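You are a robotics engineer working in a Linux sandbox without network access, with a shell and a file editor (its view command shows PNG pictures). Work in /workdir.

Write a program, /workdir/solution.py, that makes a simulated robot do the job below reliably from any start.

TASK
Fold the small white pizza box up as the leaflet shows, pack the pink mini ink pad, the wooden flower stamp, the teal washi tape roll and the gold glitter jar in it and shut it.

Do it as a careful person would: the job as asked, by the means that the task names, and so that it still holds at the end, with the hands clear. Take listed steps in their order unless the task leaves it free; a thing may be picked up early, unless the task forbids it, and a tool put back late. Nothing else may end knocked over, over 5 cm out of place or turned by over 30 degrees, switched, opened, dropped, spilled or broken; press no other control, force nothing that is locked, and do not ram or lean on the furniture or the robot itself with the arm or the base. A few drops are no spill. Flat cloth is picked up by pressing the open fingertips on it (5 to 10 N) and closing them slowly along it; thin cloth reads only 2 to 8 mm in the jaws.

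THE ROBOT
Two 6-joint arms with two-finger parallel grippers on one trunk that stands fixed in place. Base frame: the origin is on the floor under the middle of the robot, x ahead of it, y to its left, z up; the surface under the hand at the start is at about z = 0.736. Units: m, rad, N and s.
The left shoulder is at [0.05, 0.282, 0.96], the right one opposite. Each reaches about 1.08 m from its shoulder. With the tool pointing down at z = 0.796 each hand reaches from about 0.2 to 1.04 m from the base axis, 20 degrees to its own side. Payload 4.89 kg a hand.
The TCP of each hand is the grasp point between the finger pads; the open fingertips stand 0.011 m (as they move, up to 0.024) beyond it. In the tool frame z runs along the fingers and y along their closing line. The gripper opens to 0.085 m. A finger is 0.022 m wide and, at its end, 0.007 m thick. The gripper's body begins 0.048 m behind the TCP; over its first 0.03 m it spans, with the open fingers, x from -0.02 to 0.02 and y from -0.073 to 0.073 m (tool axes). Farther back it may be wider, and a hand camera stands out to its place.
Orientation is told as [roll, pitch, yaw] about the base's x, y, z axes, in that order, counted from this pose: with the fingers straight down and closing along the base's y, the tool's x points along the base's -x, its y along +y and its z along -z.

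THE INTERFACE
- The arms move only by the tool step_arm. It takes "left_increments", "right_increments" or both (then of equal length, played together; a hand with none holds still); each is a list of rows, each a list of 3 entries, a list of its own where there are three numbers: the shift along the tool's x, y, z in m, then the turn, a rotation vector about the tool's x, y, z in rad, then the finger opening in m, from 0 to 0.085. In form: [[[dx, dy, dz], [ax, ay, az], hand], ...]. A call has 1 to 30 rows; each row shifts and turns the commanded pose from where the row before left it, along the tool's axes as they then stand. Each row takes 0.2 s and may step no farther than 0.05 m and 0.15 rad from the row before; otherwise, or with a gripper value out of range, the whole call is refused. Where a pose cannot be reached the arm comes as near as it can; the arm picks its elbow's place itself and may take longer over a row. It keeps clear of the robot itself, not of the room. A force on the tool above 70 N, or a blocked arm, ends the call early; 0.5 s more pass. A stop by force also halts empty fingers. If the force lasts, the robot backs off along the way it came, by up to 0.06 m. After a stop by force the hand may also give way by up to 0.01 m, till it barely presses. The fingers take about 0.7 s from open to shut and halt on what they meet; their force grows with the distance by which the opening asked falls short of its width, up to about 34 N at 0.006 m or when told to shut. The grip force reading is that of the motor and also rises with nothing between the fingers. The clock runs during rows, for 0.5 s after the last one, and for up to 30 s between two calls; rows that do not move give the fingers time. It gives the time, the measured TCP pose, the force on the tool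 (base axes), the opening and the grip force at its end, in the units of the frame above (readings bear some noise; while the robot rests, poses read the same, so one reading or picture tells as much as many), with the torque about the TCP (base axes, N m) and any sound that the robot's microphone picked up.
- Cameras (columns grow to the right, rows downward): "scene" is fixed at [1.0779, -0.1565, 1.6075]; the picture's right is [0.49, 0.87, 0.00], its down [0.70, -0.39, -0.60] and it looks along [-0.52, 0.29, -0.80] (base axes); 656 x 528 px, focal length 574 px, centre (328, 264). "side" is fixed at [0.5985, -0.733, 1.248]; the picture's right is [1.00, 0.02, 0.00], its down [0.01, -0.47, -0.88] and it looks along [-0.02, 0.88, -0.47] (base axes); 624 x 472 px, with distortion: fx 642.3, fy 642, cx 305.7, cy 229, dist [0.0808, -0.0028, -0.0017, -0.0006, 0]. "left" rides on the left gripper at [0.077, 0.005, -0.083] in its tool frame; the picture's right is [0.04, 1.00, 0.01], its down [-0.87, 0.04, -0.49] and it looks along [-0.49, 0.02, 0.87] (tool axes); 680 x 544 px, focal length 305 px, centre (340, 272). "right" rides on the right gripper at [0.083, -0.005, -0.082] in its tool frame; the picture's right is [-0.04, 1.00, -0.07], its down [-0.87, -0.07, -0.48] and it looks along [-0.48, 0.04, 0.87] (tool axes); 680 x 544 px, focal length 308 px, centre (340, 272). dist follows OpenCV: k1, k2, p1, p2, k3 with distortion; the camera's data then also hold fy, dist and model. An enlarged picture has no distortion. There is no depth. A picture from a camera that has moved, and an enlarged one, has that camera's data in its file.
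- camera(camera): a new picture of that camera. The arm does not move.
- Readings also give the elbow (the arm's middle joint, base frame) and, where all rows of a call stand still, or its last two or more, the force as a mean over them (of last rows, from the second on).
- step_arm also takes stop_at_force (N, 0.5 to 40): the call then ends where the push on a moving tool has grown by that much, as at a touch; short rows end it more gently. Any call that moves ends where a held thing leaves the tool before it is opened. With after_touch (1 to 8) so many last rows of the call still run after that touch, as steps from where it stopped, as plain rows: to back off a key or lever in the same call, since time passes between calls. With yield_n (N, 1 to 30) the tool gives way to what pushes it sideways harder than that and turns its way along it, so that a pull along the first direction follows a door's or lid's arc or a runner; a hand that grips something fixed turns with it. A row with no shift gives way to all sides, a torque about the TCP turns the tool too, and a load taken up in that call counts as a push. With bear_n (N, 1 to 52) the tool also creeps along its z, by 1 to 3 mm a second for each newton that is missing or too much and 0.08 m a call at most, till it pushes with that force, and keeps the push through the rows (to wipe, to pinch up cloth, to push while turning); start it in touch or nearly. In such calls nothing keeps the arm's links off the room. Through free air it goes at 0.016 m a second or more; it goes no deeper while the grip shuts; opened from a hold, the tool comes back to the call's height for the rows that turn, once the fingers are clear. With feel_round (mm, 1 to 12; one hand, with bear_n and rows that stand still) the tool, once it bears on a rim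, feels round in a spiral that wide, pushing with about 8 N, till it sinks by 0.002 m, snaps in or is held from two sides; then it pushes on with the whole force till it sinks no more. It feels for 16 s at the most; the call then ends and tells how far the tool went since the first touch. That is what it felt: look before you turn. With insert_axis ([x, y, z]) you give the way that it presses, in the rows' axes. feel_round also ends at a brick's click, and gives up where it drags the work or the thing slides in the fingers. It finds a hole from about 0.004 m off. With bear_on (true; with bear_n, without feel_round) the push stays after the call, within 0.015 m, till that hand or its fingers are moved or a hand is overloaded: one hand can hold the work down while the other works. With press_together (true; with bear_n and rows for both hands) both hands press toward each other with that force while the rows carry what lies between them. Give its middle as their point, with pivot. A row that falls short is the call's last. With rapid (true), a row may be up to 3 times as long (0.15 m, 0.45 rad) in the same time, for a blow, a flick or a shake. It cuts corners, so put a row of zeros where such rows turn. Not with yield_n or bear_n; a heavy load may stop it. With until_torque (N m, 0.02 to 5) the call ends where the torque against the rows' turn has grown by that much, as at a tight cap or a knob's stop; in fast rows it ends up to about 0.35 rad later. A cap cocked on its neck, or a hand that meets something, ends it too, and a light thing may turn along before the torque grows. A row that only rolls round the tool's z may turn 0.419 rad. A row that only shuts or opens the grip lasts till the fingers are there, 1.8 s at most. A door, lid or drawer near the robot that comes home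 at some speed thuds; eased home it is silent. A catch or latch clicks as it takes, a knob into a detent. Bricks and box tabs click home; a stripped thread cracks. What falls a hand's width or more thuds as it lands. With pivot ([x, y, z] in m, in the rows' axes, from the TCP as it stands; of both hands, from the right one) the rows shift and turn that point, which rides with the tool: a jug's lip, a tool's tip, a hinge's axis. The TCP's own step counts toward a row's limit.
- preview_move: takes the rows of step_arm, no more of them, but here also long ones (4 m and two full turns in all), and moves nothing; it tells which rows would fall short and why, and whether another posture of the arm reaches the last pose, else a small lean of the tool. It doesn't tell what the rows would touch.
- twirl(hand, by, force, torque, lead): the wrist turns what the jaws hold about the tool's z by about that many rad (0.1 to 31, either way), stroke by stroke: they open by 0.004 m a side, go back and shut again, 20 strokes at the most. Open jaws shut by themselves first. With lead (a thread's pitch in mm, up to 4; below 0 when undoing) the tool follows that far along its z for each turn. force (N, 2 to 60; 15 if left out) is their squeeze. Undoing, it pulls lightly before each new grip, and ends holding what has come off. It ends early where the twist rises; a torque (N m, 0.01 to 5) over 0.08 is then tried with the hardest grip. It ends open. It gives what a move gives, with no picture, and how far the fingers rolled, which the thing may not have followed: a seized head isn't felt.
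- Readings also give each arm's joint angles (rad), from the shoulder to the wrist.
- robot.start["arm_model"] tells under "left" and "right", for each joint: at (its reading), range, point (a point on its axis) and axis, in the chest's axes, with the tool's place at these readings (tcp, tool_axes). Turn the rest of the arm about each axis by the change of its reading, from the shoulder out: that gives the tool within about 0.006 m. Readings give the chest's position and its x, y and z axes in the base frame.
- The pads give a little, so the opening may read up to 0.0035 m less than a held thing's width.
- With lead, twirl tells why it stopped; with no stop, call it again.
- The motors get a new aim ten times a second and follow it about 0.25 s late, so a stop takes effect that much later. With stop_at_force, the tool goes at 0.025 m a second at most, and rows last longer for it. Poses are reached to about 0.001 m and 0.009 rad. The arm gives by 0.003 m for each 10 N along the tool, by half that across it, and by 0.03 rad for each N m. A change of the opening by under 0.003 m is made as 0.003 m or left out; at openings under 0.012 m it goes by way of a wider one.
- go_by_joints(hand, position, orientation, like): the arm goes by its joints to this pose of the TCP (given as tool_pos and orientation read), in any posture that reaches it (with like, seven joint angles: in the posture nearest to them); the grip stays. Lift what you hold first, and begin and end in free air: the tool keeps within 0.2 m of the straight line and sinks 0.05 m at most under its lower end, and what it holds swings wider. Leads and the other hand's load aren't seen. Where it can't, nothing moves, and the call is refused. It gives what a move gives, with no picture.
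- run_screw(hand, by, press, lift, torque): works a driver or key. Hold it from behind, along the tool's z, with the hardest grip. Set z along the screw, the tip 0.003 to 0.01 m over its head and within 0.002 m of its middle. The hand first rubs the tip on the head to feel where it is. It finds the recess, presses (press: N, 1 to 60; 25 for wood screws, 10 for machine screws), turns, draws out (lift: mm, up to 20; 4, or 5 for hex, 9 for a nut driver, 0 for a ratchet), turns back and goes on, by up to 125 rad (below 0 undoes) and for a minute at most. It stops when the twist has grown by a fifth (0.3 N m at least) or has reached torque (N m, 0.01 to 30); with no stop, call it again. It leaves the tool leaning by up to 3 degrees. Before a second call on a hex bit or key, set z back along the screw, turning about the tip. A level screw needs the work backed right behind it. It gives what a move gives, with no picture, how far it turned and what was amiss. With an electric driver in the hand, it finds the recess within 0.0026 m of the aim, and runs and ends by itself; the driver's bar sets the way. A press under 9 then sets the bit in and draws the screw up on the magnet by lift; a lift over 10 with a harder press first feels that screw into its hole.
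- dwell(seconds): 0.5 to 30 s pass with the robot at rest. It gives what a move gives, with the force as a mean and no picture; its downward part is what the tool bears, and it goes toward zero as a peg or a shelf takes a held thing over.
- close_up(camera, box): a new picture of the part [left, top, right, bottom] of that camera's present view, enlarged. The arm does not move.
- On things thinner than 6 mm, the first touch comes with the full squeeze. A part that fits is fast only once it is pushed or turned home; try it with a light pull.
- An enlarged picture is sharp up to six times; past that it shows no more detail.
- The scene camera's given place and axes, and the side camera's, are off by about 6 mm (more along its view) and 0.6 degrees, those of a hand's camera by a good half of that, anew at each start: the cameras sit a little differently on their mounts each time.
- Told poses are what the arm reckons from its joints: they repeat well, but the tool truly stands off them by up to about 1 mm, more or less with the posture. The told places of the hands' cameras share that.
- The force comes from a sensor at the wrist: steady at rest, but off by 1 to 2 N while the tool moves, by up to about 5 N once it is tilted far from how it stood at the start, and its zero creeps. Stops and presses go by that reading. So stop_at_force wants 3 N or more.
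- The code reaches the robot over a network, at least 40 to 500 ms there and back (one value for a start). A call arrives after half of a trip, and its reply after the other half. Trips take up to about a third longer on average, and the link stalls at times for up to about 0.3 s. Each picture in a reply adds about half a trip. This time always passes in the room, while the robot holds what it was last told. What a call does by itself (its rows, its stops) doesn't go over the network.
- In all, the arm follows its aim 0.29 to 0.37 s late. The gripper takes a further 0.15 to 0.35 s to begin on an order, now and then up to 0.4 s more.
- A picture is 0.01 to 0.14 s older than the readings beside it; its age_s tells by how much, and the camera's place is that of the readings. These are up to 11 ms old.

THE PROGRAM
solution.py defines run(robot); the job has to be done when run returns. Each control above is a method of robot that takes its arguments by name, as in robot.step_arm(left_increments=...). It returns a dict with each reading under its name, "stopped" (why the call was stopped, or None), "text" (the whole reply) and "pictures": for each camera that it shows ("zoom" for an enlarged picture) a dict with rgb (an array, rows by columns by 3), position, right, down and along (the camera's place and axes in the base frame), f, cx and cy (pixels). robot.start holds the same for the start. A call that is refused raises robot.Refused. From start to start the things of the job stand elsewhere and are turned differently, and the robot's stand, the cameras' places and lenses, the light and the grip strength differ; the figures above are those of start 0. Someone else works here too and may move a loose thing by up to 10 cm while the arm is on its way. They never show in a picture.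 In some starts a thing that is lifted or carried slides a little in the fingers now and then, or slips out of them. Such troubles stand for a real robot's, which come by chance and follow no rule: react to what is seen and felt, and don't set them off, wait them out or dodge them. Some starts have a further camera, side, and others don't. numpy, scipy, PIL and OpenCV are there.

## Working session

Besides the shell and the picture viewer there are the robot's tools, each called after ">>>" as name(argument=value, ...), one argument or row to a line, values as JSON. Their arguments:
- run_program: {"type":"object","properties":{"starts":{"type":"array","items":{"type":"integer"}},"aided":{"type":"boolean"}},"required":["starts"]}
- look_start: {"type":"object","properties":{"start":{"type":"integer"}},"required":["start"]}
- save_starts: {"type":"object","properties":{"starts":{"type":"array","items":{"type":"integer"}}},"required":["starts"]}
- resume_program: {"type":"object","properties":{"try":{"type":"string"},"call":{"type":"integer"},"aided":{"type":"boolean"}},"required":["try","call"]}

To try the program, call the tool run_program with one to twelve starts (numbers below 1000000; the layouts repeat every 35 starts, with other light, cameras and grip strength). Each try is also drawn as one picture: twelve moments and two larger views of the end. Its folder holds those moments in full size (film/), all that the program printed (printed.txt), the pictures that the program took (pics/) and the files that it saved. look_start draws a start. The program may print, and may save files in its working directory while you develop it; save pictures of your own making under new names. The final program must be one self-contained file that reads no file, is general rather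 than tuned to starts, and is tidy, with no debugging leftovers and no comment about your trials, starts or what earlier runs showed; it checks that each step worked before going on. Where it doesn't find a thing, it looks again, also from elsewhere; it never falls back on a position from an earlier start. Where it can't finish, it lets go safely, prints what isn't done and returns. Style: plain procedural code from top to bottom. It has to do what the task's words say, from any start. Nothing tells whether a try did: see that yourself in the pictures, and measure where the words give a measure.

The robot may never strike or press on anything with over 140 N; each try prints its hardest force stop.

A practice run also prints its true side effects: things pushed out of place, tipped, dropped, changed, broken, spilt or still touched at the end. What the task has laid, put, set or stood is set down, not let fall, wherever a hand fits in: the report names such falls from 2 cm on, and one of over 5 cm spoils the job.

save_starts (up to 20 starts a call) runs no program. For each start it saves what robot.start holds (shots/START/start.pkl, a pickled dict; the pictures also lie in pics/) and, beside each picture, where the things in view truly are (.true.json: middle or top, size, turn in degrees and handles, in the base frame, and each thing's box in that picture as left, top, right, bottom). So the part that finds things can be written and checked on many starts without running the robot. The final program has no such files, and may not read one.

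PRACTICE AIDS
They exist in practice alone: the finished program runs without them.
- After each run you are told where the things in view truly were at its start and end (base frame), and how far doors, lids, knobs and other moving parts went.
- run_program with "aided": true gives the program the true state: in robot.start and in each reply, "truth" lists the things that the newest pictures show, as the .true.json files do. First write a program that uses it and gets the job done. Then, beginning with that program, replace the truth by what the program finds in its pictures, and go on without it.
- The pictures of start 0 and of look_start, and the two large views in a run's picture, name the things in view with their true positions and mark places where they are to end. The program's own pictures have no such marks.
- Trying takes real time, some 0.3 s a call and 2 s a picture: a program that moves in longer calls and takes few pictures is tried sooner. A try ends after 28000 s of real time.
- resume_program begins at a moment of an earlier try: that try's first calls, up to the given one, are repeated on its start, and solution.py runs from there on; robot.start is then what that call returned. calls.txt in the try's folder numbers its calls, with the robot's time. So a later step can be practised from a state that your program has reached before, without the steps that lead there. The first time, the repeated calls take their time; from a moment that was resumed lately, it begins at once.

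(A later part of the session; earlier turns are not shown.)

>>> run_program(
  starts=[13,66,43,50,36],
  aided=true,
)

```text
start 13: the program ran to its end; ended at 820 s after 364 calls; force stops 0; side effects: none; picture: runs/050_start13/film.png
truly, at the start (base frame, m): small white pizza box middle [0.782, 0.181, 0.733], turned -140.0 degrees; pink mini ink pad middle [0.776, -0.109, 0.751], turned 178.0 degrees; small white pizza box inside top [0.783, 0.179, 0.734], turned -140.0 degrees; wooden flower stamp middle [0.736, -0.168, 0.752], turned -12.0 degrees; teal washi tape roll middle [0.677, -0.101, 0.749], turned -171.0 degrees; gold glitter jar middle [0.634, -0.171, 0.754], turned 174.0 degrees; small white pizza box right front ear middle [0.642, 0.198, 0.733], turned to 0.0 degrees (shut 90.0, open 0.0); small white pizza box right side middle [0.707, 0.119, 0.733], turned to 0.0 degrees (shut 90.0, open 0.0); small white pizza box inner wall middle [0.688, 0.294, 0.733], turned to 0.0 degrees (shut 90.0, open 0.0); small white pizza box wall top middle [0.702, 0.276, 0.733], turned to 0.0 degrees (shut 90.0, open 0.0); small white pizza box front wall middle [0.717, 0.259, 0.733], turned to -0.0 degrees (shut 90.0, open 0.0); small goods board middle [0.708, -0.132, 0.735], turned -113.0 degrees; flowered tea towel middle [0.761, -0.5, 0.752], its own corners [[0.777, -0.351, 0.732], [0.818, -0.49, 0.734], [0.688, -0.567, 0.732], [0.78, -0.503, 0.795]], 22% lying open; small white pizza box right back ear middle [0.772, 0.042, 0.733], turned to 0.0 degrees (shut 90.0, open 0.0); small white pizza box left front ear middle [0.79, 0.321, 0.733], turned to 0.0 degrees (shut 90.0, open 0.0)
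truly, at the end (base frame, m): small white pizza box middle [0.602, 0.125, 0.786], turned -86.0 degrees; pink mini ink pad middle [0.776, -0.109, 0.751], turned 178.0 degrees; small white pizza box inside top [0.604, 0.125, 0.786], turned -86.0 degrees; wooden flower stamp middle [0.736, -0.168, 0.752], turned -12.0 degrees; teal washi tape roll middle [0.677, -0.101, 0.749], turned -171.0 degrees; gold glitter jar middle [0.634, -0.171, 0.754], turned 174.0 degrees; small white pizza box wall top middle [0.568, 0.123, 0.867], turned to 79.1 degrees (shut 90.0, open 0.0); small white pizza box left side middle [0.609, 0.203, 0.801], turned to 88.2 degrees (shut 90.0, open 0.0); small white pizza box left front ear middle [0.552, 0.175, 0.852], turned to 89.5 degrees (shut 90.0, open 0.0); small white pizza box left lid wing middle [0.777, 0.208, 0.747], turned to 96.3 degrees (shut 90.0, open 0.0); small white pizza box inner wall middle [0.559, 0.122, 0.85], turned to 99.6 degrees (shut 90.0, open 0.0); small white pizza box front wall middle [0.553, 0.122, 0.854], turned to 89.3 degrees (shut 90.0, open 0.0); small white pizza box left back ear middle [0.673, 0.185, 0.748], turned to 83.3 degrees (shut 90.0, open 0.0); small white pizza box lid middle [0.779, 0.138, 0.733], turned to -0.0 degrees (shut 90.0, open 0.0); small white pizza box lid flap middle [0.869, 0.144, 0.74], turned to 30.0 degrees (shut 90.0, open 0.0); small white pizza box right front ear middle [0.559, 0.069, 0.852], turned to 89.5 degrees (shut 90.0, open 0.0)
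truly, parts that move: small white pizza box right front ear turns from 90 (shut) to 0 (open) degrees: 0 at the start, -21.3 to 152.6 on the way, 89.5 at the end; small white pizza box right side turns from 90 (shut) to 0 (open) degrees: 0 at the start, 0 to 143.4 on the way, 88.1 at the end; small white pizza box inner wall turns from 90 (shut) to 0 (open) degrees: 0 at the start, -0.5 to 125.5 on the way, 99.6 at the end; small white pizza box wall top turns from 90 (shut) to 0 (open) degrees: 0 at the start, -0.4 to 79.6 on the way, 79.1 at the end; small white pizza box front wall turns from 90 (shut) to 0 (open) degrees: -0 at the start, -0.1 to 90.8 on the way, 89.3 at the end; small white pizza box right back ear turns from 90 (shut) to 0 (open) degrees: 0 at the start, -21.2 to 154.6 on the way, 83.2 at the end; small white pizza box left front ear turns from 90 (shut) to 0 (open) degrees: 0 at the start, -21.3 to 155.8 on the way, 89.5 at the end; small white pizza box left side turns from 90 (shut) to 0 (open) degrees: 0 at the start, 0 to 143.4 on the way, 88.2 at the end
Not done: folding the box, packing the things, shutting the box (the box is not to be found).

start 66: the program ran to its end; ended at 40 s after 18 calls; force stops 0; side effects: none; picture: runs/050_start66/film.png
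truly, at the start (base frame, m): small white pizza box middle [0.804, 0.173, 0.75], turned -17.0 degrees; pink mini ink pad middle [0.752, -0.158, 0.768], turned -124.0 degrees; small white pizza box inside top [0.804, 0.175, 0.752], turned -17.0 degrees; wooden flower stamp middle [0.742, -0.065, 0.77], turned 165.0 degrees; teal washi tape roll middle [0.815, -0.12, 0.766], turned 39.0 degrees; gold glitter jar middle [0.803, -0.06, 0.77], turned 9.0 degrees; small white pizza box left side middle [0.712, 0.2, 0.75], turned to 0.0 degrees (shut 90.0, open 0.0); small white pizza box left back ear middle [0.741, 0.297, 0.75], turned to 0.0 degrees (shut 90.0, open 0.0); small white pizza box left front ear middle [0.683, 0.102, 0.75], turned to -0.0 degrees (shut 90.0, open 0.0); small white pizza box left lid wing middle [0.778, 0.389, 0.75], turned to 0.0 degrees (shut 90.0, open 0.0); small white pizza box back wall middle [0.833, 0.27, 0.75], turned to -0.0 degrees (shut 90.0, open 0.0); small white pizza box front wall middle [0.775, 0.076, 0.75], turned to -0.0 degrees (shut 90.0, open 0.0); small white pizza box wall top middle [0.768, 0.054, 0.75], turned to 0.0 degrees (shut 90.0, open 0.0); small white pizza box inner wall middle [0.762, 0.032, 0.75], turned to 0.0 degrees (shut 90.0, open 0.0); small white pizza box lid middle [0.86, 0.362, 0.75], turned to 0.0 degrees (shut 90.0, open 0.0); small goods board middle [0.786, -0.101, 0.753], turned 100.0 degrees
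truly, at the end (base frame, m): small white pizza box middle [0.804, 0.173, 0.75], turned -17.0 degrees; pink mini ink pad middle [0.752, -0.158, 0.768], turned -124.0 degrees; small white pizza box inside top [0.804, 0.174, 0.752], turned -17.0 degrees; wooden flower stamp middle [0.742, -0.065, 0.77], turned 165.0 degrees; teal washi tape roll middle [0.815, -0.12, 0.766], turned 39.0 degrees; gold glitter jar middle [0.803, -0.06, 0.77], turned 9.0 degrees; small white pizza box back wall middle [0.833, 0.27, 0.75], turned to 0.0 degrees (shut 90.0, open 0.0); small white pizza box right side middle [0.896, 0.145, 0.75], turned to 0.0 degrees (shut 90.0, open 0.0); small white pizza box right back ear middle [0.924, 0.242, 0.75], turned to 0.0 degrees (shut 90.0, open 0.0); small white pizza box left side middle [0.712, 0.2, 0.75], turned to 0.0 degrees (shut 90.0, open 0.0); small white pizza box left back ear middle [0.741, 0.296, 0.75], turned to 0.0 degrees (shut 90.0, open 0.0); small white pizza box front wall middle [0.775, 0.076, 0.75], turned to 0.0 degrees (shut 90.0, open 0.0); small white pizza box lid middle [0.86, 0.362, 0.75], turned to -0.0 degrees (shut 90.0, open 0.0); small white pizza box wall top middle [0.768, 0.054, 0.75], turned to -0.0 degrees (shut 90.0, open 0.0); small white pizza box right lid wing middle [0.944, 0.34, 0.75], turned to 0.0 degrees (shut 90.0, open 0.0); small white pizza box right front ear middle [0.867, 0.047, 0.75], turned to 0.0 degrees (shut 90.0, open 0.0)
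truly, parts that move: small white pizza box left side turns from 90 (shut) to 0 (open) degrees: 0 at the start, 0 to 0 on the way, 0 at the end; small white pizza box left back ear turns from 90 (shut) to 0 (open) degrees: 0 at the start, 0 to 0 on the way, 0 at the end; small white pizza box left front ear turns from 90 (shut) to 0 (open) degrees: -0 at the start, -0 to -0 on the way, -0 at the end; small white pizza box left lid wing turns from 90 (shut) to 0 (open) degrees: 0 at the start, 0 to 0 on the way, 0 at the end; small white pizza box back wall turns from 90 (shut) to 0 (open) degrees: -0 at the start, -0 to -0 on the way, 0 at the end; small white pizza box front wall turns from 90 (shut) to 0 (open) degrees: -0 at the start, -0 to -0 on the way, 0 at the end; small white pizza box wall top turns from 90 (shut) to 0 (open) degrees: 0 at the start, 0 to 0 on the way, -0 at the end; small white pizza box inner wall turns from 90 (shut) to 0 (open) degrees: 0 at the start, 0 to 0 on the way, 0 at the end
Not done: folding the box, packing the things, shutting the box (stopped in row 28 (left hand): the force on the tool changed by as much as was asked; the commanded pose now lies on the row's line, as far along as the tool got).

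start 43: the program ran to its end; ended at 699 s after 345 calls; force stops 0; side effects: none; picture: runs/050_start43/film.png
truly, at the start (base frame, m): small white pizza box middle [0.429, 0.288, 0.744], turned -88.0 degrees; pink mini ink pad middle [0.453, -0.023, 0.762], turned -47.0 degrees; small white pizza box inside top [0.431, 0.288, 0.746], turned -88.0 degrees; wooden flower stamp middle [0.39, 0.023, 0.764], turned -88.0 degrees; teal washi tape roll middle [0.509, 0.022, 0.76], turned 164.0 degrees; gold glitter jar middle [0.458, 0.087, 0.764], turned 89.0 degrees; small goods board middle [0.451, 0.015, 0.747], turned 120.0 degrees; small white pizza box left lid wing middle [0.625, 0.383, 0.744], turned to 0.0 degrees (shut 90.0, open 0.0); small white pizza box left back ear middle [0.525, 0.388, 0.744], turned to 0.0 degrees (shut 90.0, open 0.0); pizza box leaflet middle [0.903, 0.38, 0.875], turned -79.0 degrees; small white pizza box lid middle [0.626, 0.296, 0.744], turned to 0.0 degrees (shut 90.0, open 0.0); small white pizza box lid flap middle [0.717, 0.3, 0.744], turned to 0.0 degrees (shut 90.0, open 0.0); small white pizza box back wall middle [0.53, 0.292, 0.744], turned to -0.0 degrees (shut 90.0, open 0.0); small white pizza box right back ear middle [0.533, 0.196, 0.744], turned to 0.0 degrees (shut 90.0, open 0.0); small white pizza box left side middle [0.425, 0.384, 0.744], turned to 0.0 degrees (shut 90.0, open 0.0); small white pizza box right lid wing middle [0.632, 0.209, 0.744], turned to 0.0 degrees (shut 90.0, open 0.0)
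truly, at the end (base frame, m): small white pizza box middle [0.43, 0.185, 0.749], turned -57.0 degrees; pink mini ink pad middle [0.453, -0.023, 0.762], turned -47.0 degrees; small white pizza box inside top [0.432, 0.186, 0.75], turned -57.0 degrees; wooden flower stamp middle [0.39, 0.023, 0.764], turned -88.0 degrees; teal washi tape roll middle [0.509, 0.022, 0.76], turned 164.0 degrees; gold glitter jar middle [0.458, 0.086, 0.764], turned 88.0 degrees; pizza box leaflet middle [0.903, 0.38, 0.875], turned -79.0 degrees; flowered tea towel middle [0.766, -0.318, 0.764], its own corners [[0.717, -0.176, 0.744], [0.813, -0.285, 0.745], [0.727, -0.409, 0.744], [0.784, -0.312, 0.806]], 22% lying open; small white pizza box right lid wing middle [0.645, 0.22, 0.749], turned to 0.5 degrees (shut 90.0, open 0.0); small white pizza box lid flap middle [0.673, 0.341, 0.747], turned to 1.3 degrees (shut 90.0, open 0.0); small white pizza box lid middle [0.596, 0.292, 0.746], turned to 0.7 degrees (shut 90.0, open 0.0); small white pizza box right back ear middle [0.53, 0.183, 0.77], turned to 80.5 degrees (shut 90.0, open 0.0); small white pizza box left lid wing middle [0.551, 0.366, 0.744], turned to 0.4 degrees (shut 90.0, open 0.0); small white pizza box back wall middle [0.515, 0.24, 0.747], turned to 0.6 degrees (shut 90.0, open 0.0); small white pizza box left back ear middle [0.469, 0.277, 0.766], turned to 80.5 degrees (shut 90.0, open 0.0)
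truly, parts that move: small white pizza box left lid wing turns from 90 (shut) to 0 (open) degrees: 0 at the start, 0 to 0.4 on the way, 0.4 at the end; small white pizza box left back ear turns from 90 (shut) to 0 (open) degrees: 0 at the start, -25.6 to 155.7 on the way, 80.5 at the end; small white pizza box lid turns from 90 (shut) to 0 (open) degrees: 0 at the start, 0 to 0.7 on the way, 0.7 at the end; small white pizza box lid flap turns from 90 (shut) to 0 (open) degrees: 0 at the start, 0 to 1.3 on the way, 1.3 at the end; small white pizza box back wall turns from 90 (shut) to 0 (open) degrees: -0 at the start, -1.6 to 0.6 on the way, 0.6 at the end; small white pizza box right back ear turns from 90 (shut) to 0 (open) degrees: 0 at the start, -17.5 to 155.8 on the way, 80.5 at the end; small white pizza box left side turns from 90 (shut) to 0 (open) degrees: 0 at the start, 0 to 145 on the way, 86.4 at the end; small white pizza box right lid wing turns from 90 (shut) to 0 (open) degrees: 0 at the start, 0 to 0.5 on the way, 0.5 at the end
Not done: folding the box, packing the things, shutting the box (the box is not to be found).

start 50: the program ran to its end; ended at 1303 s after 541 calls; force stops 0; side effects: none; picture: runs/050_start50/film.png
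truly, at the start (base frame, m): small white pizza box middle [0.668, 0.178, 0.733], turned 35.0 degrees; pink mini ink pad middle [0.785, -0.112, 0.751], turned 80.0 degrees; small white pizza box inside top [0.667, 0.179, 0.735], turned 35.0 degrees; wooden flower stamp middle [0.867, -0.076, 0.752], turned 9.0 degrees; teal washi tape roll middle [0.809, -0.179, 0.75], turned 89.0 degrees; gold glitter jar middle [0.877, -0.135, 0.755], turned -151.0 degrees; small white pizza box right back ear middle [0.688, 0.315, 0.733], turned to 0.0 degrees (shut 90.0, open 0.0); small white pizza box right side middle [0.746, 0.233, 0.733], turned to 0.0 degrees (shut 90.0, open 0.0); small white pizza box back wall middle [0.609, 0.26, 0.733], turned to -0.0 degrees (shut 90.0, open 0.0); small white pizza box right lid wing middle [0.623, 0.391, 0.733], turned to 0.0 degrees (shut 90.0, open 0.0); small white pizza box lid middle [0.554, 0.339, 0.733], turned to -0.0 degrees (shut 90.0, open 0.0); small white pizza box right front ear middle [0.805, 0.15, 0.733], turned to -0.0 degrees (shut 90.0, open 0.0); small white pizza box front wall middle [0.726, 0.095, 0.733], turned to -0.0 degrees (shut 90.0, open 0.0); small white pizza box left back ear middle [0.532, 0.204, 0.733], turned to 0.0 degrees (shut 90.0, open 0.0); small white pizza box left side middle [0.589, 0.122, 0.733], turned to 0.0 degrees (shut 90.0, open 0.0); small white pizza box wall top middle [0.74, 0.076, 0.733], turned to 0.0 degrees (shut 90.0, open 0.0)
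truly, at the end (base frame, m): small white pizza box middle [0.594, 0.176, 0.733], turned -81.0 degrees; pink mini ink pad middle [0.623, 0.21, 0.746], turned 9.0 degrees; small white pizza box inside top [0.596, 0.176, 0.735], turned -81.0 degrees; wooden flower stamp middle [0.556, 0.21, 0.747], turned 99.0 degrees; teal washi tape roll middle [0.571, 0.141, 0.745], turned 38.0 degrees; gold glitter jar middle [0.635, 0.143, 0.75], turned -102.0 degrees; small white pizza box left lid wing middle [0.588, 0.246, 0.754], turned to 95.3 degrees (shut 90.0, open 0.0); small white pizza box right lid wing middle [0.61, 0.107, 0.754], turned to 94.5 degrees (shut 90.0, open 0.0); small white pizza box left side middle [0.582, 0.252, 0.753], turned to 89.4 degrees (shut 90.0, open 0.0); small white pizza box right side middle [0.606, 0.1, 0.753], turned to 89.4 degrees (shut 90.0, open 0.0); small white pizza box lid middle [0.601, 0.177, 0.769], turned to 94.9 degrees (shut 90.0, open 0.0); small white pizza box left back ear middle [0.663, 0.242, 0.753], turned to 89.5 degrees (shut 90.0, open 0.0); small white pizza box right back ear middle [0.68, 0.134, 0.753], turned to 89.5 degrees (shut 90.0, open 0.0); small white pizza box wall top middle [0.517, 0.163, 0.773], turned to 77.0 degrees (shut 90.0, open 0.0); small white pizza box left front ear middle [0.508, 0.215, 0.753], turned to 89.5 degrees (shut 90.0, open 0.0); small white pizza box right front ear middle [0.525, 0.112, 0.753], turned to 89.5 degrees (shut 90.0, open 0.0)
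truly, parts that move: small white pizza box right back ear turns from 90 (shut) to 0 (open) degrees: 0 at the start, -19.7 to 152.7 on the way, 89.5 at the end; small white pizza box right side turns from 90 (shut) to 0 (open) degrees: 0 at the start, 0 to 142.8 on the way, 89.4 at the end; small white pizza box back wall turns from 90 (shut) to 0 (open) degrees: -0 at the start, -0.6 to 90.6 on the way, 87.6 at the end; small white pizza box right lid wing turns from 90 (shut) to 0 (open) degrees: 0 at the start, 0 to 158 on the way, 94.5 at the end; small white pizza box lid turns from 90 (shut) to 0 (open) degrees: -0 at the start, -0 to 94.9 on the way, 94.9 at the end; small white pizza box right front ear turns from 90 (shut) to 0 (open) degrees: -0 at the start, -19.7 to 153.2 on the way, 89.5 at the end; small white pizza box front wall turns from 90 (shut) to 0 (open) degrees: -0 at the start, -0.4 to 90.8 on the way, 89.4 at the end; small white pizza box left back ear turns from 90 (shut) to 0 (open) degrees: 0 at the start, -20.2 to 154.2 on the way, 89.5 at the end
Not done: shutting the box (the lid does not stay shut).

start 36: the program ran to its end; ended at 1349 s after 516 calls; force stops 0; side effects: none; picture: runs/050_start36/film.png
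truly, at the start (base frame, m): small white pizza box middle [0.42, 0.078, 0.749], turned -52.0 degrees; pink mini ink pad middle [0.506, -0.184, 0.767], turned -54.0 degrees; small white pizza box inside top [0.421, 0.079, 0.75], turned -52.0 degrees; wooden flower stamp middle [0.432, -0.222, 0.769], turned 120.0 degrees; teal washi tape roll middle [0.47, -0.123, 0.766], turned 154.0 degrees; gold glitter jar middle [0.396, -0.144, 0.77], turned 13.0 degrees; small white pizza box lid middle [0.575, 0.2, 0.749], turned to 0.0 degrees (shut 90.0, open 0.0); small white pizza box lid flap middle [0.646, 0.257, 0.749], turned to 0.0 degrees (shut 90.0, open 0.0); small white pizza box right lid wing middle [0.63, 0.134, 0.749], turned to 0.0 degrees (shut 90.0, open 0.0); small white pizza box left lid wing middle [0.523, 0.27, 0.749], turned to 0.0 degrees (shut 90.0, open 0.0); small white pizza box back wall middle [0.499, 0.141, 0.749], turned to -0.0 degrees (shut 90.0, open 0.0); small white pizza box right back ear middle [0.558, 0.065, 0.749], turned to 0.0 degrees (shut 90.0, open 0.0); small white pizza box left back ear middle [0.439, 0.216, 0.749], turned to 0.0 degrees (shut 90.0, open 0.0); small goods board middle [0.444, -0.177, 0.752], turned -152.0 degrees; pizza box leaflet middle [0.845, 0.107, 0.88], turned -87.0 degrees; flowered tea towel middle [0.61, -0.492, 0.769], its own corners [[0.587, -0.344, 0.748], [0.662, -0.468, 0.75], [0.556, -0.575, 0.749], [0.629, -0.49, 0.811]], 22% lying open
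truly, at the end (base frame, m): small white pizza box middle [0.408, 0.096, 0.749], turned -86.0 degrees; pink mini ink pad middle [0.443, 0.129, 0.761], turned -86.0 degrees; small white pizza box inside top [0.41, 0.096, 0.75], turned -86.0 degrees; wooden flower stamp middle [0.432, -0.222, 0.769], turned 120.0 degrees; teal washi tape roll middle [0.383, 0.063, 0.76], turned 69.0 degrees; gold glitter jar middle [0.447, 0.059, 0.764], turned 36.0 degrees; small goods board middle [0.444, -0.177, 0.752], turned -152.0 degrees; small white pizza box left side middle [0.403, 0.173, 0.768], turned to 88.3 degrees (shut 90.0, open 0.0); small white pizza box left lid wing middle [0.561, 0.177, 0.84], turned to 96.3 degrees (shut 90.0, open 0.0); small white pizza box left front ear middle [0.326, 0.143, 0.769], turned to 89.5 degrees (shut 90.0, open 0.0); small white pizza box left back ear middle [0.485, 0.156, 0.769], turned to 83.8 degrees (shut 90.0, open 0.0); small white pizza box wall top middle [0.33, 0.09, 0.788], turned to 81.0 degrees (shut 90.0, open 0.0); small white pizza box inner wall middle [0.334, 0.091, 0.77], turned to 97.9 degrees (shut 90.0, open 0.0); small white pizza box front wall middle [0.327, 0.09, 0.768], turned to 89.3 degrees (shut 90.0, open 0.0); small white pizza box lid middle [0.574, 0.108, 0.828], turned to 0.3 degrees (shut 90.0, open 0.0); small white pizza box back wall middle [0.504, 0.103, 0.762], turned to 42.8 degrees (shut 90.0, open 0.0)
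truly, parts that move: small white pizza box lid turns from 90 (shut) to 0 (open) degrees: 0 at the start, 0 to 12.9 on the way, 0.3 at the end; small white pizza box lid flap turns from 90 (shut) to 0 (open) degrees: 0 at the start, 0 to 108.6 on the way, 57.2 at the end; small white pizza box right lid wing turns from 90 (shut) to 0 (open) degrees: 0 at the start, 0 to 161.4 on the way, 96.6 at the end; small white pizza box left lid wing turns from 90 (shut) to 0 (open) degrees: 0 at the start, 0 to 160.9 on the way, 96.3 at the end; small white pizza box back wall turns from 90 (shut) to 0 (open) degrees: -0 at the start, -0.8 to 90.6 on the way, 42.8 at the end; small white pizza box right back ear turns from 90 (shut) to 0 (open) degrees: 0 at the start, -21.9 to 154.3 on the way, 83.8 at the end; small white pizza box left back ear turns from 90 (shut) to 0 (open) degrees: 0 at the start, -24.5 to 155.7 on the way, 83.8 at the end; small white pizza box left side turns from 90 (shut) to 0 (open) degrees: 0 at the start, 0 to 144.6 on the way, 88.3 at the end
Not done: packing the things, shutting the box (not in the box: stamp).
```

```bash
cd /workdir && ls && wc -l src/*.py && cat src/a_base.py src/b_move.py
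```

```text
dev
lg.sh
mk.py
mont.py
pics
runs
shots
solution.py
src
start0
tmp
tr.sh
v.sh
z.sh
  100 src/a_base.py
  153 src/b_move.py
  265 src/c_see.py
  281 src/d_table.py
  257 src/e_fold.py
  181 src/f_pack.py
   80 src/g_shut.py
   33 src/z_run.py
 1350 total
"""Fold the pizza box, pack the four craft things into it and shut it.

Lengths are in mm and angles in degrees. Box coordinates have their origin on the table under the
middle of the box floor, with x to the right, y toward the lid and z up.
A hand is named by its side of the box: -1 is left and +1 is right.
"""
import re
from contextlib import suppress
from itertools import product

import cv2
import numpy as np
from scipy import ndimage
from scipy.optimize import least_squares
from scipy.spatial.transform import Rotation

LEFT, RIGHT = -1, 1
HANDS = {LEFT: 'left', RIGHT: 'right'}
OPEN = 85.0
WRIST_LENGTH = 242.0
WRIST_NEAREST, WRIST_FARTHEST = 300.0, 895.0
HAND_CAMERA = np.array([80.0, 0.0, -82.0])
UP = np.array([0.0, 0.0, 1.0])

state = {}


class Unfinished(Exception):
    """A step cannot be completed."""


class Blocked(Exception):
    """An arm was stopped or fell short of its aim."""


# ---------------------------------------------------------------- geometry

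def cos(angle):
    return np.cos(np.radians(angle))


def sin(angle):
    return np.sin(np.radians(angle))


def turn(axis, angle):
    return Rotation.from_rotvec(np.radians(angle) * np.asarray(axis, float)).as_matrix()


def heading(angle):
    return np.array([cos(angle), sin(angle), 0.0])


def bearing(vector):
    return np.degrees(np.arctan2(vector[..., 1], vector[..., 0]))


def wrap(angle, period=360):
    return (angle + period / 2) % period - period / 2


def length(vector):
    return np.linalg.norm(vector, axis=-1)


def to_world(points, pose=None):
    """Box coordinates to the base frame; a pose is (x, y, table height, yaw)."""
    pose = state['box'] if pose is None else pose
    return np.asarray(points, float) @ turn(UP, pose[3]).T + pose[:3]


def to_box(points):
    return (np.asarray(points, float) - state['box'][:3]) @ turn(UP, state['box'][3])


def tool_axes(azimuth, lean=0.0, roll=0.0):
    """Tool orientation: the side without the camera faces the azimuth, and the tip leans that way."""
    return turn(UP, azimuth) @ turn((0, 1, 0), -lean) @ turn((1, 0, 0), roll) @ np.diag([-1.0, 1.0, -1.0])


def tip_offset(gap, spot=(0, 0)):
    """From the TCP to a spot at the level of the fingertips, in tool axes."""
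    return np.array([*spot, np.interp(gap, [20, 35, 50, 70, 85], [24, 23, 21, 16.3, 11])])


def world_pose(point, gap, azimuth, lean=0.0, roll=0.0, spot=(0, 0)):
    """The pose (TCP, axes, opening) that puts a spot of the fingertips on a point."""
    axes = tool_axes(azimuth, lean, roll)
    return np.asarray(point, float) - axes @ tip_offset(gap, spot), axes, gap


def box_pose(point, gap, azimuth, lean=0.0, roll=0.0, spot=(0, 0)):
    return world_pose(to_world(point), gap, azimuth + state['box'][3], lean, roll, spot)


def inward(hand):
    """The box azimuth at which a hand faces the box from its own side."""
    return 90 + 90 * hand


# ---------------------------------------------------------------- moving the arms

def call(control, **arguments):
    reply = getattr(state['robot'], control)(**arguments)
    if 'left_tool_pos' in reply:
        state['reading'] = reply
    state['clicks'] += sum(line.count('click') for line in reply['text'].split('\n') if line.startswith('heard'))
    return reply


def reading(hand, name):
    return np.array(state['reading'][f'{HANDS[hand]}_{name}'], float)


def grip_width(hand):
    return 1000 * float(reading(hand, 'grip_width'))


def measured(hand):
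    axes = Rotation.from_euler('xyz', reading(hand, 'orientation')).as_matrix() @ tool_axes(0)
    return 1000 * reading(hand, 'tool_pos'), axes


def fingertip(hand, spot=(0, 0)):
    tcp, axes = measured(hand)
    return tcp + axes @ tip_offset(state['aims'][hand][2], spot)


def off_aim(hand):
    return length(measured(hand)[0] - state['aims'][hand][0])


def aim_at_measured(hand):
    state['aims'][hand] = (*measured(hand), state['aims'][hand][2])


def blend(start, end, share):
    swing = Rotation.from_matrix(start[1].T @ end[1]).as_rotvec()
    return start[0] + share * (end[0] - start[0]), start[1] @ Rotation.from_rotvec(share * swing).as_matrix(), end[2]


def increment(start, end):
    return [(start[1].T @ (end[0] - start[0]) / 1000).tolist(),
            Rotation.from_matrix(start[1].T @ end[1]).as_rotvec().tolist(), float(end[2]) / 1000]


def in_rows(paths, step):
    """The hands' paths cut into rows of at most step mm."""
    rows = {hand: [state['aims'][hand]] for hand in paths}
    for poses in zip(*paths.values()):
        legs = [increment(rows[hand][-1], pose) for hand, pose in zip(paths, poses)]
        count = int(max(max(1000 * length(shift) / step, length(swing) / 0.14) for shift, swing, _ in legs)) + 1
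        for hand, pose in zip(paths, poses):
            rows[hand] += [blend(rows[hand][-1], pose, (k + 1) / count) for k in range(count)]
    return {hand: poses[1:] for hand, poses in rows.items()}


def move_hands(paths, step=40, wait=0, **guard):
    """Takes each hand through its poses, then stands still for wait rows.

    Two fingers that leave the card count as a lost hold and end a call, so such a stop is gone on from.
    """
    rows = in_rows({hand: [*poses, *poses[-1:] * wait] for hand, poses in paths.items()}, step)
    while any(rows.values()):
        increments = {f'{HANDS[hand]}_increments': list(map(increment, [state['aims'][hand]] + poses, poses[:30]))
                      for hand, poses in rows.items()}
        reply = call('step_arm', **increments, **guard)
        stop = reply['stopped'] or ('out of reach' if 'out of reach' in reply['text'] else '')
        row, count = re.search(r'row (\d+)', stop), max(map(len, rows.values()))
        done = int(row.group(1)) if row else min(count, 30)
        state['aims'].update({hand: poses[done - 1] for hand, poses in rows.items()})
        rows = {hand: poses[done:] for hand, poses in rows.items()}
        if not stop and any(off_aim(hand) > 30 for hand in rows):
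            stop = 'an arm fell short'
        if stop:
            rest = {hand: [aim] + rows.get(hand, [aim] * (count - done)) for hand, aim in state['aims'].items()}
            for hand in HANDS:
                aim_at_measured(hand)
            if 'held thing' not in stop or state['carrying']:
                raise Blocked(stop)
            rows = in_rows(rest, step)


def move(hand, *poses, **options):
    move_hands({hand: poses}, **options)


def set_gap(hand, gap, wait=3):
    move(hand, (*state['aims'][hand][:2], gap), wait=wait)


def raised(pose, height):
    """The pose lifted until its fingertips are at least so high over the table."""
    tcp, axes, gap = pose
    return tcp + UP * max(0, state['box'][2] + height - (tcp + axes @ tip_offset(gap))[2]), axes, gap


def travel(targets, height=70):
    """Goes up, across at no less than the height, and feels its way down to the targets."""
    move_hands({hand: [raised(state['aims'][hand], height), raised(pose, height)]
                for hand, pose in targets.items()}, wait=3)
    for hand in targets:
        if off_aim(hand) > 1:
            aim_at_measured(hand)
    if any(length(pose[0] - state['aims'][hand][0]) > 0.5 for hand, pose in targets.items()):
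        move_hands({hand: [pose] for hand, pose in targets.items()}, step=10, stop_at_force=7)


def arm_base(hand):
    return np.array([60.0, -420.0 * hand, 960.0])


def out_of_reach(hand, wrists):
    """By how much wrist places lie too near to or too far from the arm's base."""
    distance = length(wrists[..., :2] - arm_base(hand)[:2])
    return np.maximum(WRIST_NEAREST - distance, distance - WRIST_FARTHEST).clip(0)


def wrist_of(pose):
    return pose[0] - WRIST_LENGTH * pose[1][:, 2]


def within_reach(hand, pose):
    """The pose shifted level until the arm can take it."""
    wrist = wrist_of(pose) - arm_base(hand)
    distance = length(wrist[:2])
    allowed = np.clip(distance, WRIST_NEAREST, np.sqrt(WRIST_FARTHEST ** 2 - 1.2 * wrist[2] ** 2))
    return pose[0] + (allowed - distance) * heading(bearing(wrist)), pose[1], pose[2]


def stand_back(hand):
    """Takes a hand out of the other's way."""
    travel({hand: within_reach(hand, box_pose((200 * hand, -20, 220), OPEN, inward(hand), 20))}, 110)


def press(hand, pose_at, depth, force):
    """Pushes in by the depth, or less where the arm is stiff enough to reach the force sooner; tells how far."""
    free = reading(hand, 'ft_force')
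    move(hand, pose_at(0.6 * depth), step=3, wait=2)
    depth *= np.clip(0.6 * force / (length(reading(hand, 'ft_force') - free) + 0.1), 0.6, 1)
    move(hand, pose_at(depth), step=3, wait=1)
    return depth


def hold_down(hand, x, y, gap=0, force=26, height=75):
    """Presses the flat card onto the table, leaning away to the hand's own side."""
    def finger(depth):
        return box_pose((x, y, 3 - depth), gap, inward(hand), 27, spot=(11, 0))

    travel({hand: finger(-6)}, 175 if state['folds']['back'] else height)
    press(hand, finger, force / 2, force)
```

```bash
cd /workdir && cat src/c_see.py
```

```text
# ---------------------------------------------------------------- model of the card

# Panel: parent, a point of its crease, the way it points when flat, and the cut edges of its right
# half, with the card to their left. Panels beside the middle line have a mirrored twin. The folds of
# the floor and the back wall count from the table, on which one of the two always lies.
MIDDLE_PANELS = {
    'floor': (None, (0, 81.6), -90, [[(23.5, -77.3), (23.5, -72.7), (60, -72.7), (60, -77.3), (23.5, -77.3)]]),
    'front': ('floor', (0, -81.6), -90, [[(78, -120.7), (78, -81.6)]]),
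    'top': ('front', (0, -120.7), -90, [[(76, -127.3), (76, -120.7)]]),
    'inner': ('top', (0, -127.3), -90, [[(0, -164), (23, -164)], [(25, -166.8), (58, -166.8)],
                                        [(60, -164), (71.5, -164), (74, -127.3)]]),
    'back': (None, (0, 81.6), 90, [[(76.3, 81.6), (76.3, 120.7)]]),
    'lid': ('back', (0, 120.7), 90, [[(72.3, 120.7), (72.3, 126.5)], [(72.3, 267), (72.3, 273.7)]]),
    'flap': ('lid', (0, 273.7), 90, [[(66.5, 273.7), (55, 304.5), (0, 304.5)]]),
}
TWIN_PANELS = {
    'side': ('floor', (76.5, 0), 0, [[(116, -78.2), (116, 78.2)]]),
    'front ear': ('side', (79.3, -78.2), -90,
                  [[(79.3, -80), (79.3, -128), (105, -128), (114.2, -107), (114.2, -80)]]),
    'back ear': ('side', (79.3, 78.2), 90,
                 [[(114.2, 80), (114.2, 105), (104.5, 124.3), (79.3, 124.3), (79.3, 80)]]),
    'wing': ('lid', (72.35, 200), 0,
             [[(72.3, 126.5), (80, 129), (88, 136), (95, 146), (103.5, 163), (103.5, 254.5), (72.3, 267)]]),
}
UNCUT_CORNERS = {'floor': [(76.5, -81.6), (76.5, 81.6)], 'side': [(76.5, -78.2), (76.5, 78.2)]}


def make_panel(name, parent, crease, way, cuts, mirrors):
    points, normals = [], []
    for line in cuts:
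        for a, b in zip(np.array(line[:-1], float), np.array(line[1:], float)):
            count = max(1, round(length(b - a) / 4))
            points += [[*(a + (b - a) * (k + 0.5) / count), 1.5] for k in range(count)]
            normals += [heading(bearing(b - a) - 90)] * count
    corners = [corner for line in cuts for corner in line] + UNCUT_CORNERS.get(name, [])
    flips = [np.array([m, 1.0, 1.0]) for m in mirrors]
    hull = cv2.convexHull(np.vstack([corners * f[:2] for f in flips]).astype(np.float32))[:, 0]
    return {'parent': parent, 'crease': (*crease, 1.5) * flips[0], 'axis': np.cross(heading(way) * flips[0], UP),
            'points': np.vstack([points * f for f in flips]), 'normals': np.vstack([normals * f for f in flips]),
            'hull': hull}


def make_panels():
    panels = {name: make_panel(name, *data, HANDS) for name, data in MIDDLE_PANELS.items()}
    for name, (parent, *data) in TWIN_PANELS.items():
        for side in HANDS:
            panels[name, side] = make_panel(name, (parent, side) if parent in TWIN_PANELS else parent, *data, [side])
    return panels


def both(*names):
    return [(name, side) for name in names for side in HANDS]


PANELS = make_panels()
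SHOWN_BY = {'floor': both('side', 'back ear'), 'back': ['back', *both('wing')], 'lid': both('wing')}


def panel_frames(pose, folds):
    """For each panel, the rotation and shift that take it from the flat blank to the base frame."""
    frames = {None: (turn(UP, pose[3]), pose[:3])}
    for name, panel in PANELS.items():
        rotation, shift = frames[name] = frames[panel['parent']]
        if folds.get(name):
            folded = rotation @ turn(panel['axis'], folds[name])
            frames[name] = folded, shift + (rotation - folded) @ panel['crease']
    return frames


# ---------------------------------------------------------------- seeing the box

MAP_CELL = 4.0
MAP_CORNER = np.array([0.0, -700.0])
MAP_SHAPE = (340, 400)
YELLOW = (0.5, 0.5, -1)


def project(view, points, mount=None):
    """Pixels of points; the mount is the small shift and turn by which the camera's data are off."""
    mount = state['mounts'][view['hand']] if mount is None else mount
    local = (points - view['eye']) @ (view['axes'].T @ turn(mount[3:], 1)) + mount[:3]
    return view['centre'] + view['focal'] * local[..., :2] / np.maximum(local[..., 2:], 1)


def make_view(hand, picture, tcp, axes, gap):
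    """A hand camera's picture, cut off above the fingers."""
    view = {'hand': hand, 'eye': 1000 * np.array(picture['position']),
            'axes': np.array([picture['right'], picture['down'], picture['along']]),
            'focal': np.array([picture['f'], picture.get('fy', picture['f'])]),
            'centre': np.array([picture['cx'], picture['cy']]) - 0.5}
    rgb = np.ascontiguousarray(picture['rgb'], np.float32)
    if picture.get('dist') is not None:
        matrix = np.vstack([np.column_stack([np.diag(view['focal']), view['centre']]), UP])
        rgb = cv2.undistort(rgb, matrix, np.array(picture['dist'], float))
    tips = np.array([tcp + axes @ tip_offset(gap, (11, side * (gap / 2 + 7))) for side in HANDS])
    view['rgb'] = rgb[:int(project(view, tips)[:, 1].min()) - 14]
    view['grey'] = cv2.GaussianBlur(view['rgb'].mean(2), (0, 0), 0.6)
    view['blue'] = cv2.GaussianBlur(view['rgb'][..., 2], (0, 0), 0.7)
    return view


def in_picture(view, pixels, margin=4):
    return ((pixels > margin) & (pixels < np.array(view['grey'].shape[::-1]) - 1 - margin)).all(-1)


def sample(image, pixels):
    flat = pixels.reshape(-1, pixels.shape[-2], 2).astype(np.float32)
    found = cv2.remap(image, flat, None, cv2.INTER_LINEAR, borderMode=cv2.BORDER_REPLICATE)
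    return found.reshape(pixels.shape[:-1] + image.shape[2:])


def hidden(points, eye, frames, own):
    """Which points lie behind another panel."""
    covered = np.zeros(len(points), bool)
    for name, panel in PANELS.items():
        rotation, shift = frames[name]
        local, source = (points - shift) @ rotation - 1.5 * UP, (eye - shift) @ rotation - 1.5 * UP
        crossing = local[:, 2] * source[2] < 0
        if name != own and crossing.any():
            local = local[crossing]
            hits = (local + (source - local) * local[:, 2:] / (local[:, 2:] - source[2]))[:, None, :2] - panel['hull']
            sides = np.roll(panel['hull'], -1, 0) - panel['hull']
            covered[crossing] |= (sides[:, 0] * hits[..., 1] - sides[:, 1] * hits[..., 0] > 0).all(1)
    return covered


def lies_flat(frame):
    return frame[0][2, 2] > cos(7)


def rim_in_view(view, frames, name):
    """A panel's visible rim: points on the flat blank, pixels, directions across it, and the cut's width in pixels."""
    panel, (rotation, shift) = PANELS[name], frames[name]
    points = panel['points'] + 1.5 * UP * lies_flat(frames[name])
    world = points @ rotation.T + shift
    pixels = project(view, world)
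    along = project(view, world + np.cross(UP, panel['normals']) @ rotation.T) - pixels
    outward = along[:, ::-1] * (-1, 1) / (length(along)[:, None] + 1e-9)
    rays = (view['eye'] - world) @ rotation
    width = 3 * view['focal'][0] * (rays * panel['normals']).sum(1) / length(rays) ** 2
    keep = in_picture(view, pixels) & (length(along) > 0.3) & ~hidden(world, view['eye'], frames, name)
    return points[keep], pixels[keep], outward[keep], width[keep]


def rims(views, pose, folds, names, offsets):
    """How clearly the named panels' rims show at offsets from where they should be, and how surely they must show.

    A flat panel ends in a step from white to darker. A raised one shows its cut as a dark line, or just its outline.
    """
    frames = panel_frames(pose, folds)
    for view, name in product(views, names):
        points, pixels, outward, width = rim_in_view(view, frames, name)
        line = pixels[:, None] + offsets[:, None] * outward[:, None]
        aside = (outward[:, ::-1] * (-1, 1))[:, None]

        def tone(image, step):
            return 20 + sum(sample(view[image], line + step * outward[:, None] + k * aside) for k in range(-2, 3)) / 5

        if len(points):
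            inner, outer = tone('grey', -1), tone('grey', 1)
            if lies_flat(frames[name]):
                strength, sure = (inner - outer) / inner.max(1, keepdims=True) / 0.03, np.ones(len(points))
            else:
                strength = (1 - tone('blue', 0) / np.minimum(tone('blue', -3), tone('blue', 3))) / 0.08
                outline = (width[:, None] < 1.5) * abs(inner - outer) / np.maximum(inner, outer) / 0.1
                strength, sure = np.maximum(strength, outline), np.interp(width, [0.8, 2], [0.3, 1])
            yield (view, name, points, pixels, outward), strength, sure


def rim_scores(views, pose, folds, names):
    """For each visible rim point, from 0 to 1, how well a picture shows it, and its weight."""
    found = [np.full((2, 1), 0.1)]
    for _, strength, sure in rims(views, pose, folds, names, np.array([-0.8, 0, 0.8])):
        found.append([1 - 1 / (1 + strength.max(1).clip(0) ** 2), sure])
    return np.hstack(found)


def rim_match(views, pose, folds, names):
    shown, sure = rim_scores(views, pose, folds, names)
    return shown @ sure / (sure.sum() + 5)


def rim_edges(views, pose, folds, names, reach):
    """Pairs the rim points with the nearest clear edges in the pictures."""
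    offsets, pairs = np.arange(-reach, reach + 0.1, 0.25), []
    for (view, name, points, pixels, outward), peaks, sure in rims(views, pose, folds, names, offsets):
        peaks *= (peaks == ndimage.maximum_filter1d(peaks, 7, 1)) & (abs(offsets) < reach)
        best = (np.tanh(peaks / 5) * np.exp(-(offsets / reach) ** 2)).argmax(1)
        weight = sure * (peaks[np.arange(len(best)), best] / 2 - 0.3).clip(0, 1)
        pairs.append((view, name, points, pixels + offsets[best, None] * outward, outward * weight[:, None]))
    return pairs


def fit_box(views, pose, names, height=False, mounts=False, reaches=(14, 8, 4, 2.5)):
    """Fits the box's pose and the named panels' folds to their rims; the height and the camera mounts may go along."""
    folds = dict(state['folds'])
    loose = [name for name in names if folds[name] > 10]
    spread = np.r_[30, 30, 10 * height, 10, [0.5] * len(loose), np.tile([3, 3, 6, 0.3, 0.3, 0.3], 2) * mounts]
    first = np.r_[pose, [folds[name] for name in loose], state['mounts'][LEFT], state['mounts'][RIGHT]]
    change = np.zeros(np.count_nonzero(spread))

    def unpack(change):
        values = first.copy()
        values[spread > 0] += change * spread[spread > 0]
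        return values[:4], {**folds, **dict(zip(loose, values[4:]))}, {LEFT: values[-12:-6], RIGHT: values[-6:]}

    def errors(change, pairs, scale):
        pose, folds, cameras = unpack(change)
        frames, off = panel_frames(pose, folds), [np.zeros(1)]
        for view, name, points, found, outward in pairs:
            pixels = project(view, points @ frames[name][0].T + frames[name][1], cameras[view['hand']])
            off.append(((pixels - found) * outward).sum(1))
        off = np.concatenate(off)
        return np.r_[np.sign(off) * scale * np.sqrt(np.log1p((off / scale) ** 2)), change]

    for reach in reaches:
        pairs = rim_edges(views, pose, folds, names, reach)
        change = least_squares(errors, change, args=(pairs, reach / 4), max_nfev=12).x
        pose, folds, state['mounts'] = unpack(change)
    return pose, folds, rim_match(views, pose, folds, names)


def map_points(height, fine=1):
    cells = (np.indices((MAP_SHAPE[0] * fine, MAP_SHAPE[1] * fine)).transpose(1, 2, 0) + 0.5) / fine - 0.5
    return np.dstack([MAP_CORNER + cells * MAP_CELL, np.full(cells.shape[:2], height)])


def line_map(views, height):
    """Edges seen from above at a height: for each view and cell a complex number with twice their angle."""
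    points, maps, weights = map_points(height, 2), [], []
    for view in views:
        pixels = project(view, points)
        grey = np.log(cv2.GaussianBlur(sample(view['grey'], pixels), (0, 0), 0.7) + 20)
        slope = np.gradient(grey, axis=0) + 1j * np.gradient(grey, axis=1)
        lines = ndimage.gaussian_filter(slope ** 2, 1) / (ndimage.gaussian_filter(abs(slope) ** 2, 1) + 0.015 ** 2)
        weight = in_picture(view, pixels) / length(points - view['eye']) ** 3
        maps.append(ndimage.uniform_filter(lines, 4)[1::2, 1::2])
        weights.append(weight[::2, ::2])
    return (np.array(maps) * weights).sum(0) / (np.sum(weights, 0) + 1e-15), np.sum(weights, 0) > 0


def box_candidates(views, names, yaws):
    """The poses anywhere on the table at which the level rims of the named panels match best."""
    table = state['box'][2]
    frames = panel_frames(np.zeros(4), state['folds'])
    points = np.vstack([PANELS[name]['points'] @ frames[name][0].T + frames[name][1] for name in names])
    along = np.vstack([np.cross(UP, PANELS[name]['normals']) @ frames[name][0].T for name in names])
    scores, half = np.zeros((len(yaws), *MAP_SHAPE), np.float32), 80
    for level in (3, 32, 40):
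        on_level = (abs(points[:, 2] - level) < 4) & (abs(along[:, 2]) < 0.3)
        if on_level.sum() > 20:
            lines = np.pad(line_map(views, table + level)[0], half)
            lines = np.dstack([lines.real, lines.imag]).astype(np.float32)
            for score, yaw in zip(scores, yaws):
                cells = np.round(points[on_level] @ turn(UP, yaw).T / MAP_CELL).astype(int) + half
                twice = 2 * (bearing(along[on_level]) + yaw + 90)
                stencil = np.zeros((2 * half + 1, 2 * half + 1, 2), np.float32)
                np.add.at(stencil, (cells[:, 0], cells[:, 1]), np.column_stack([cos(twice), sin(twice)]))
                score += cv2.matchTemplate(lines, stencil, cv2.TM_CCORR)
    for _ in range(6):
        k, i, j = np.unravel_index(scores.argmax(), scores.shape)
        scores[max(k - 3, 0):k + 4, max(i - 3, 0):i + 4, max(j - 3, 0):j + 4] = 0
        yield np.r_[MAP_CORNER + MAP_CELL * np.array([i, j]), table, yaws[k]]
```

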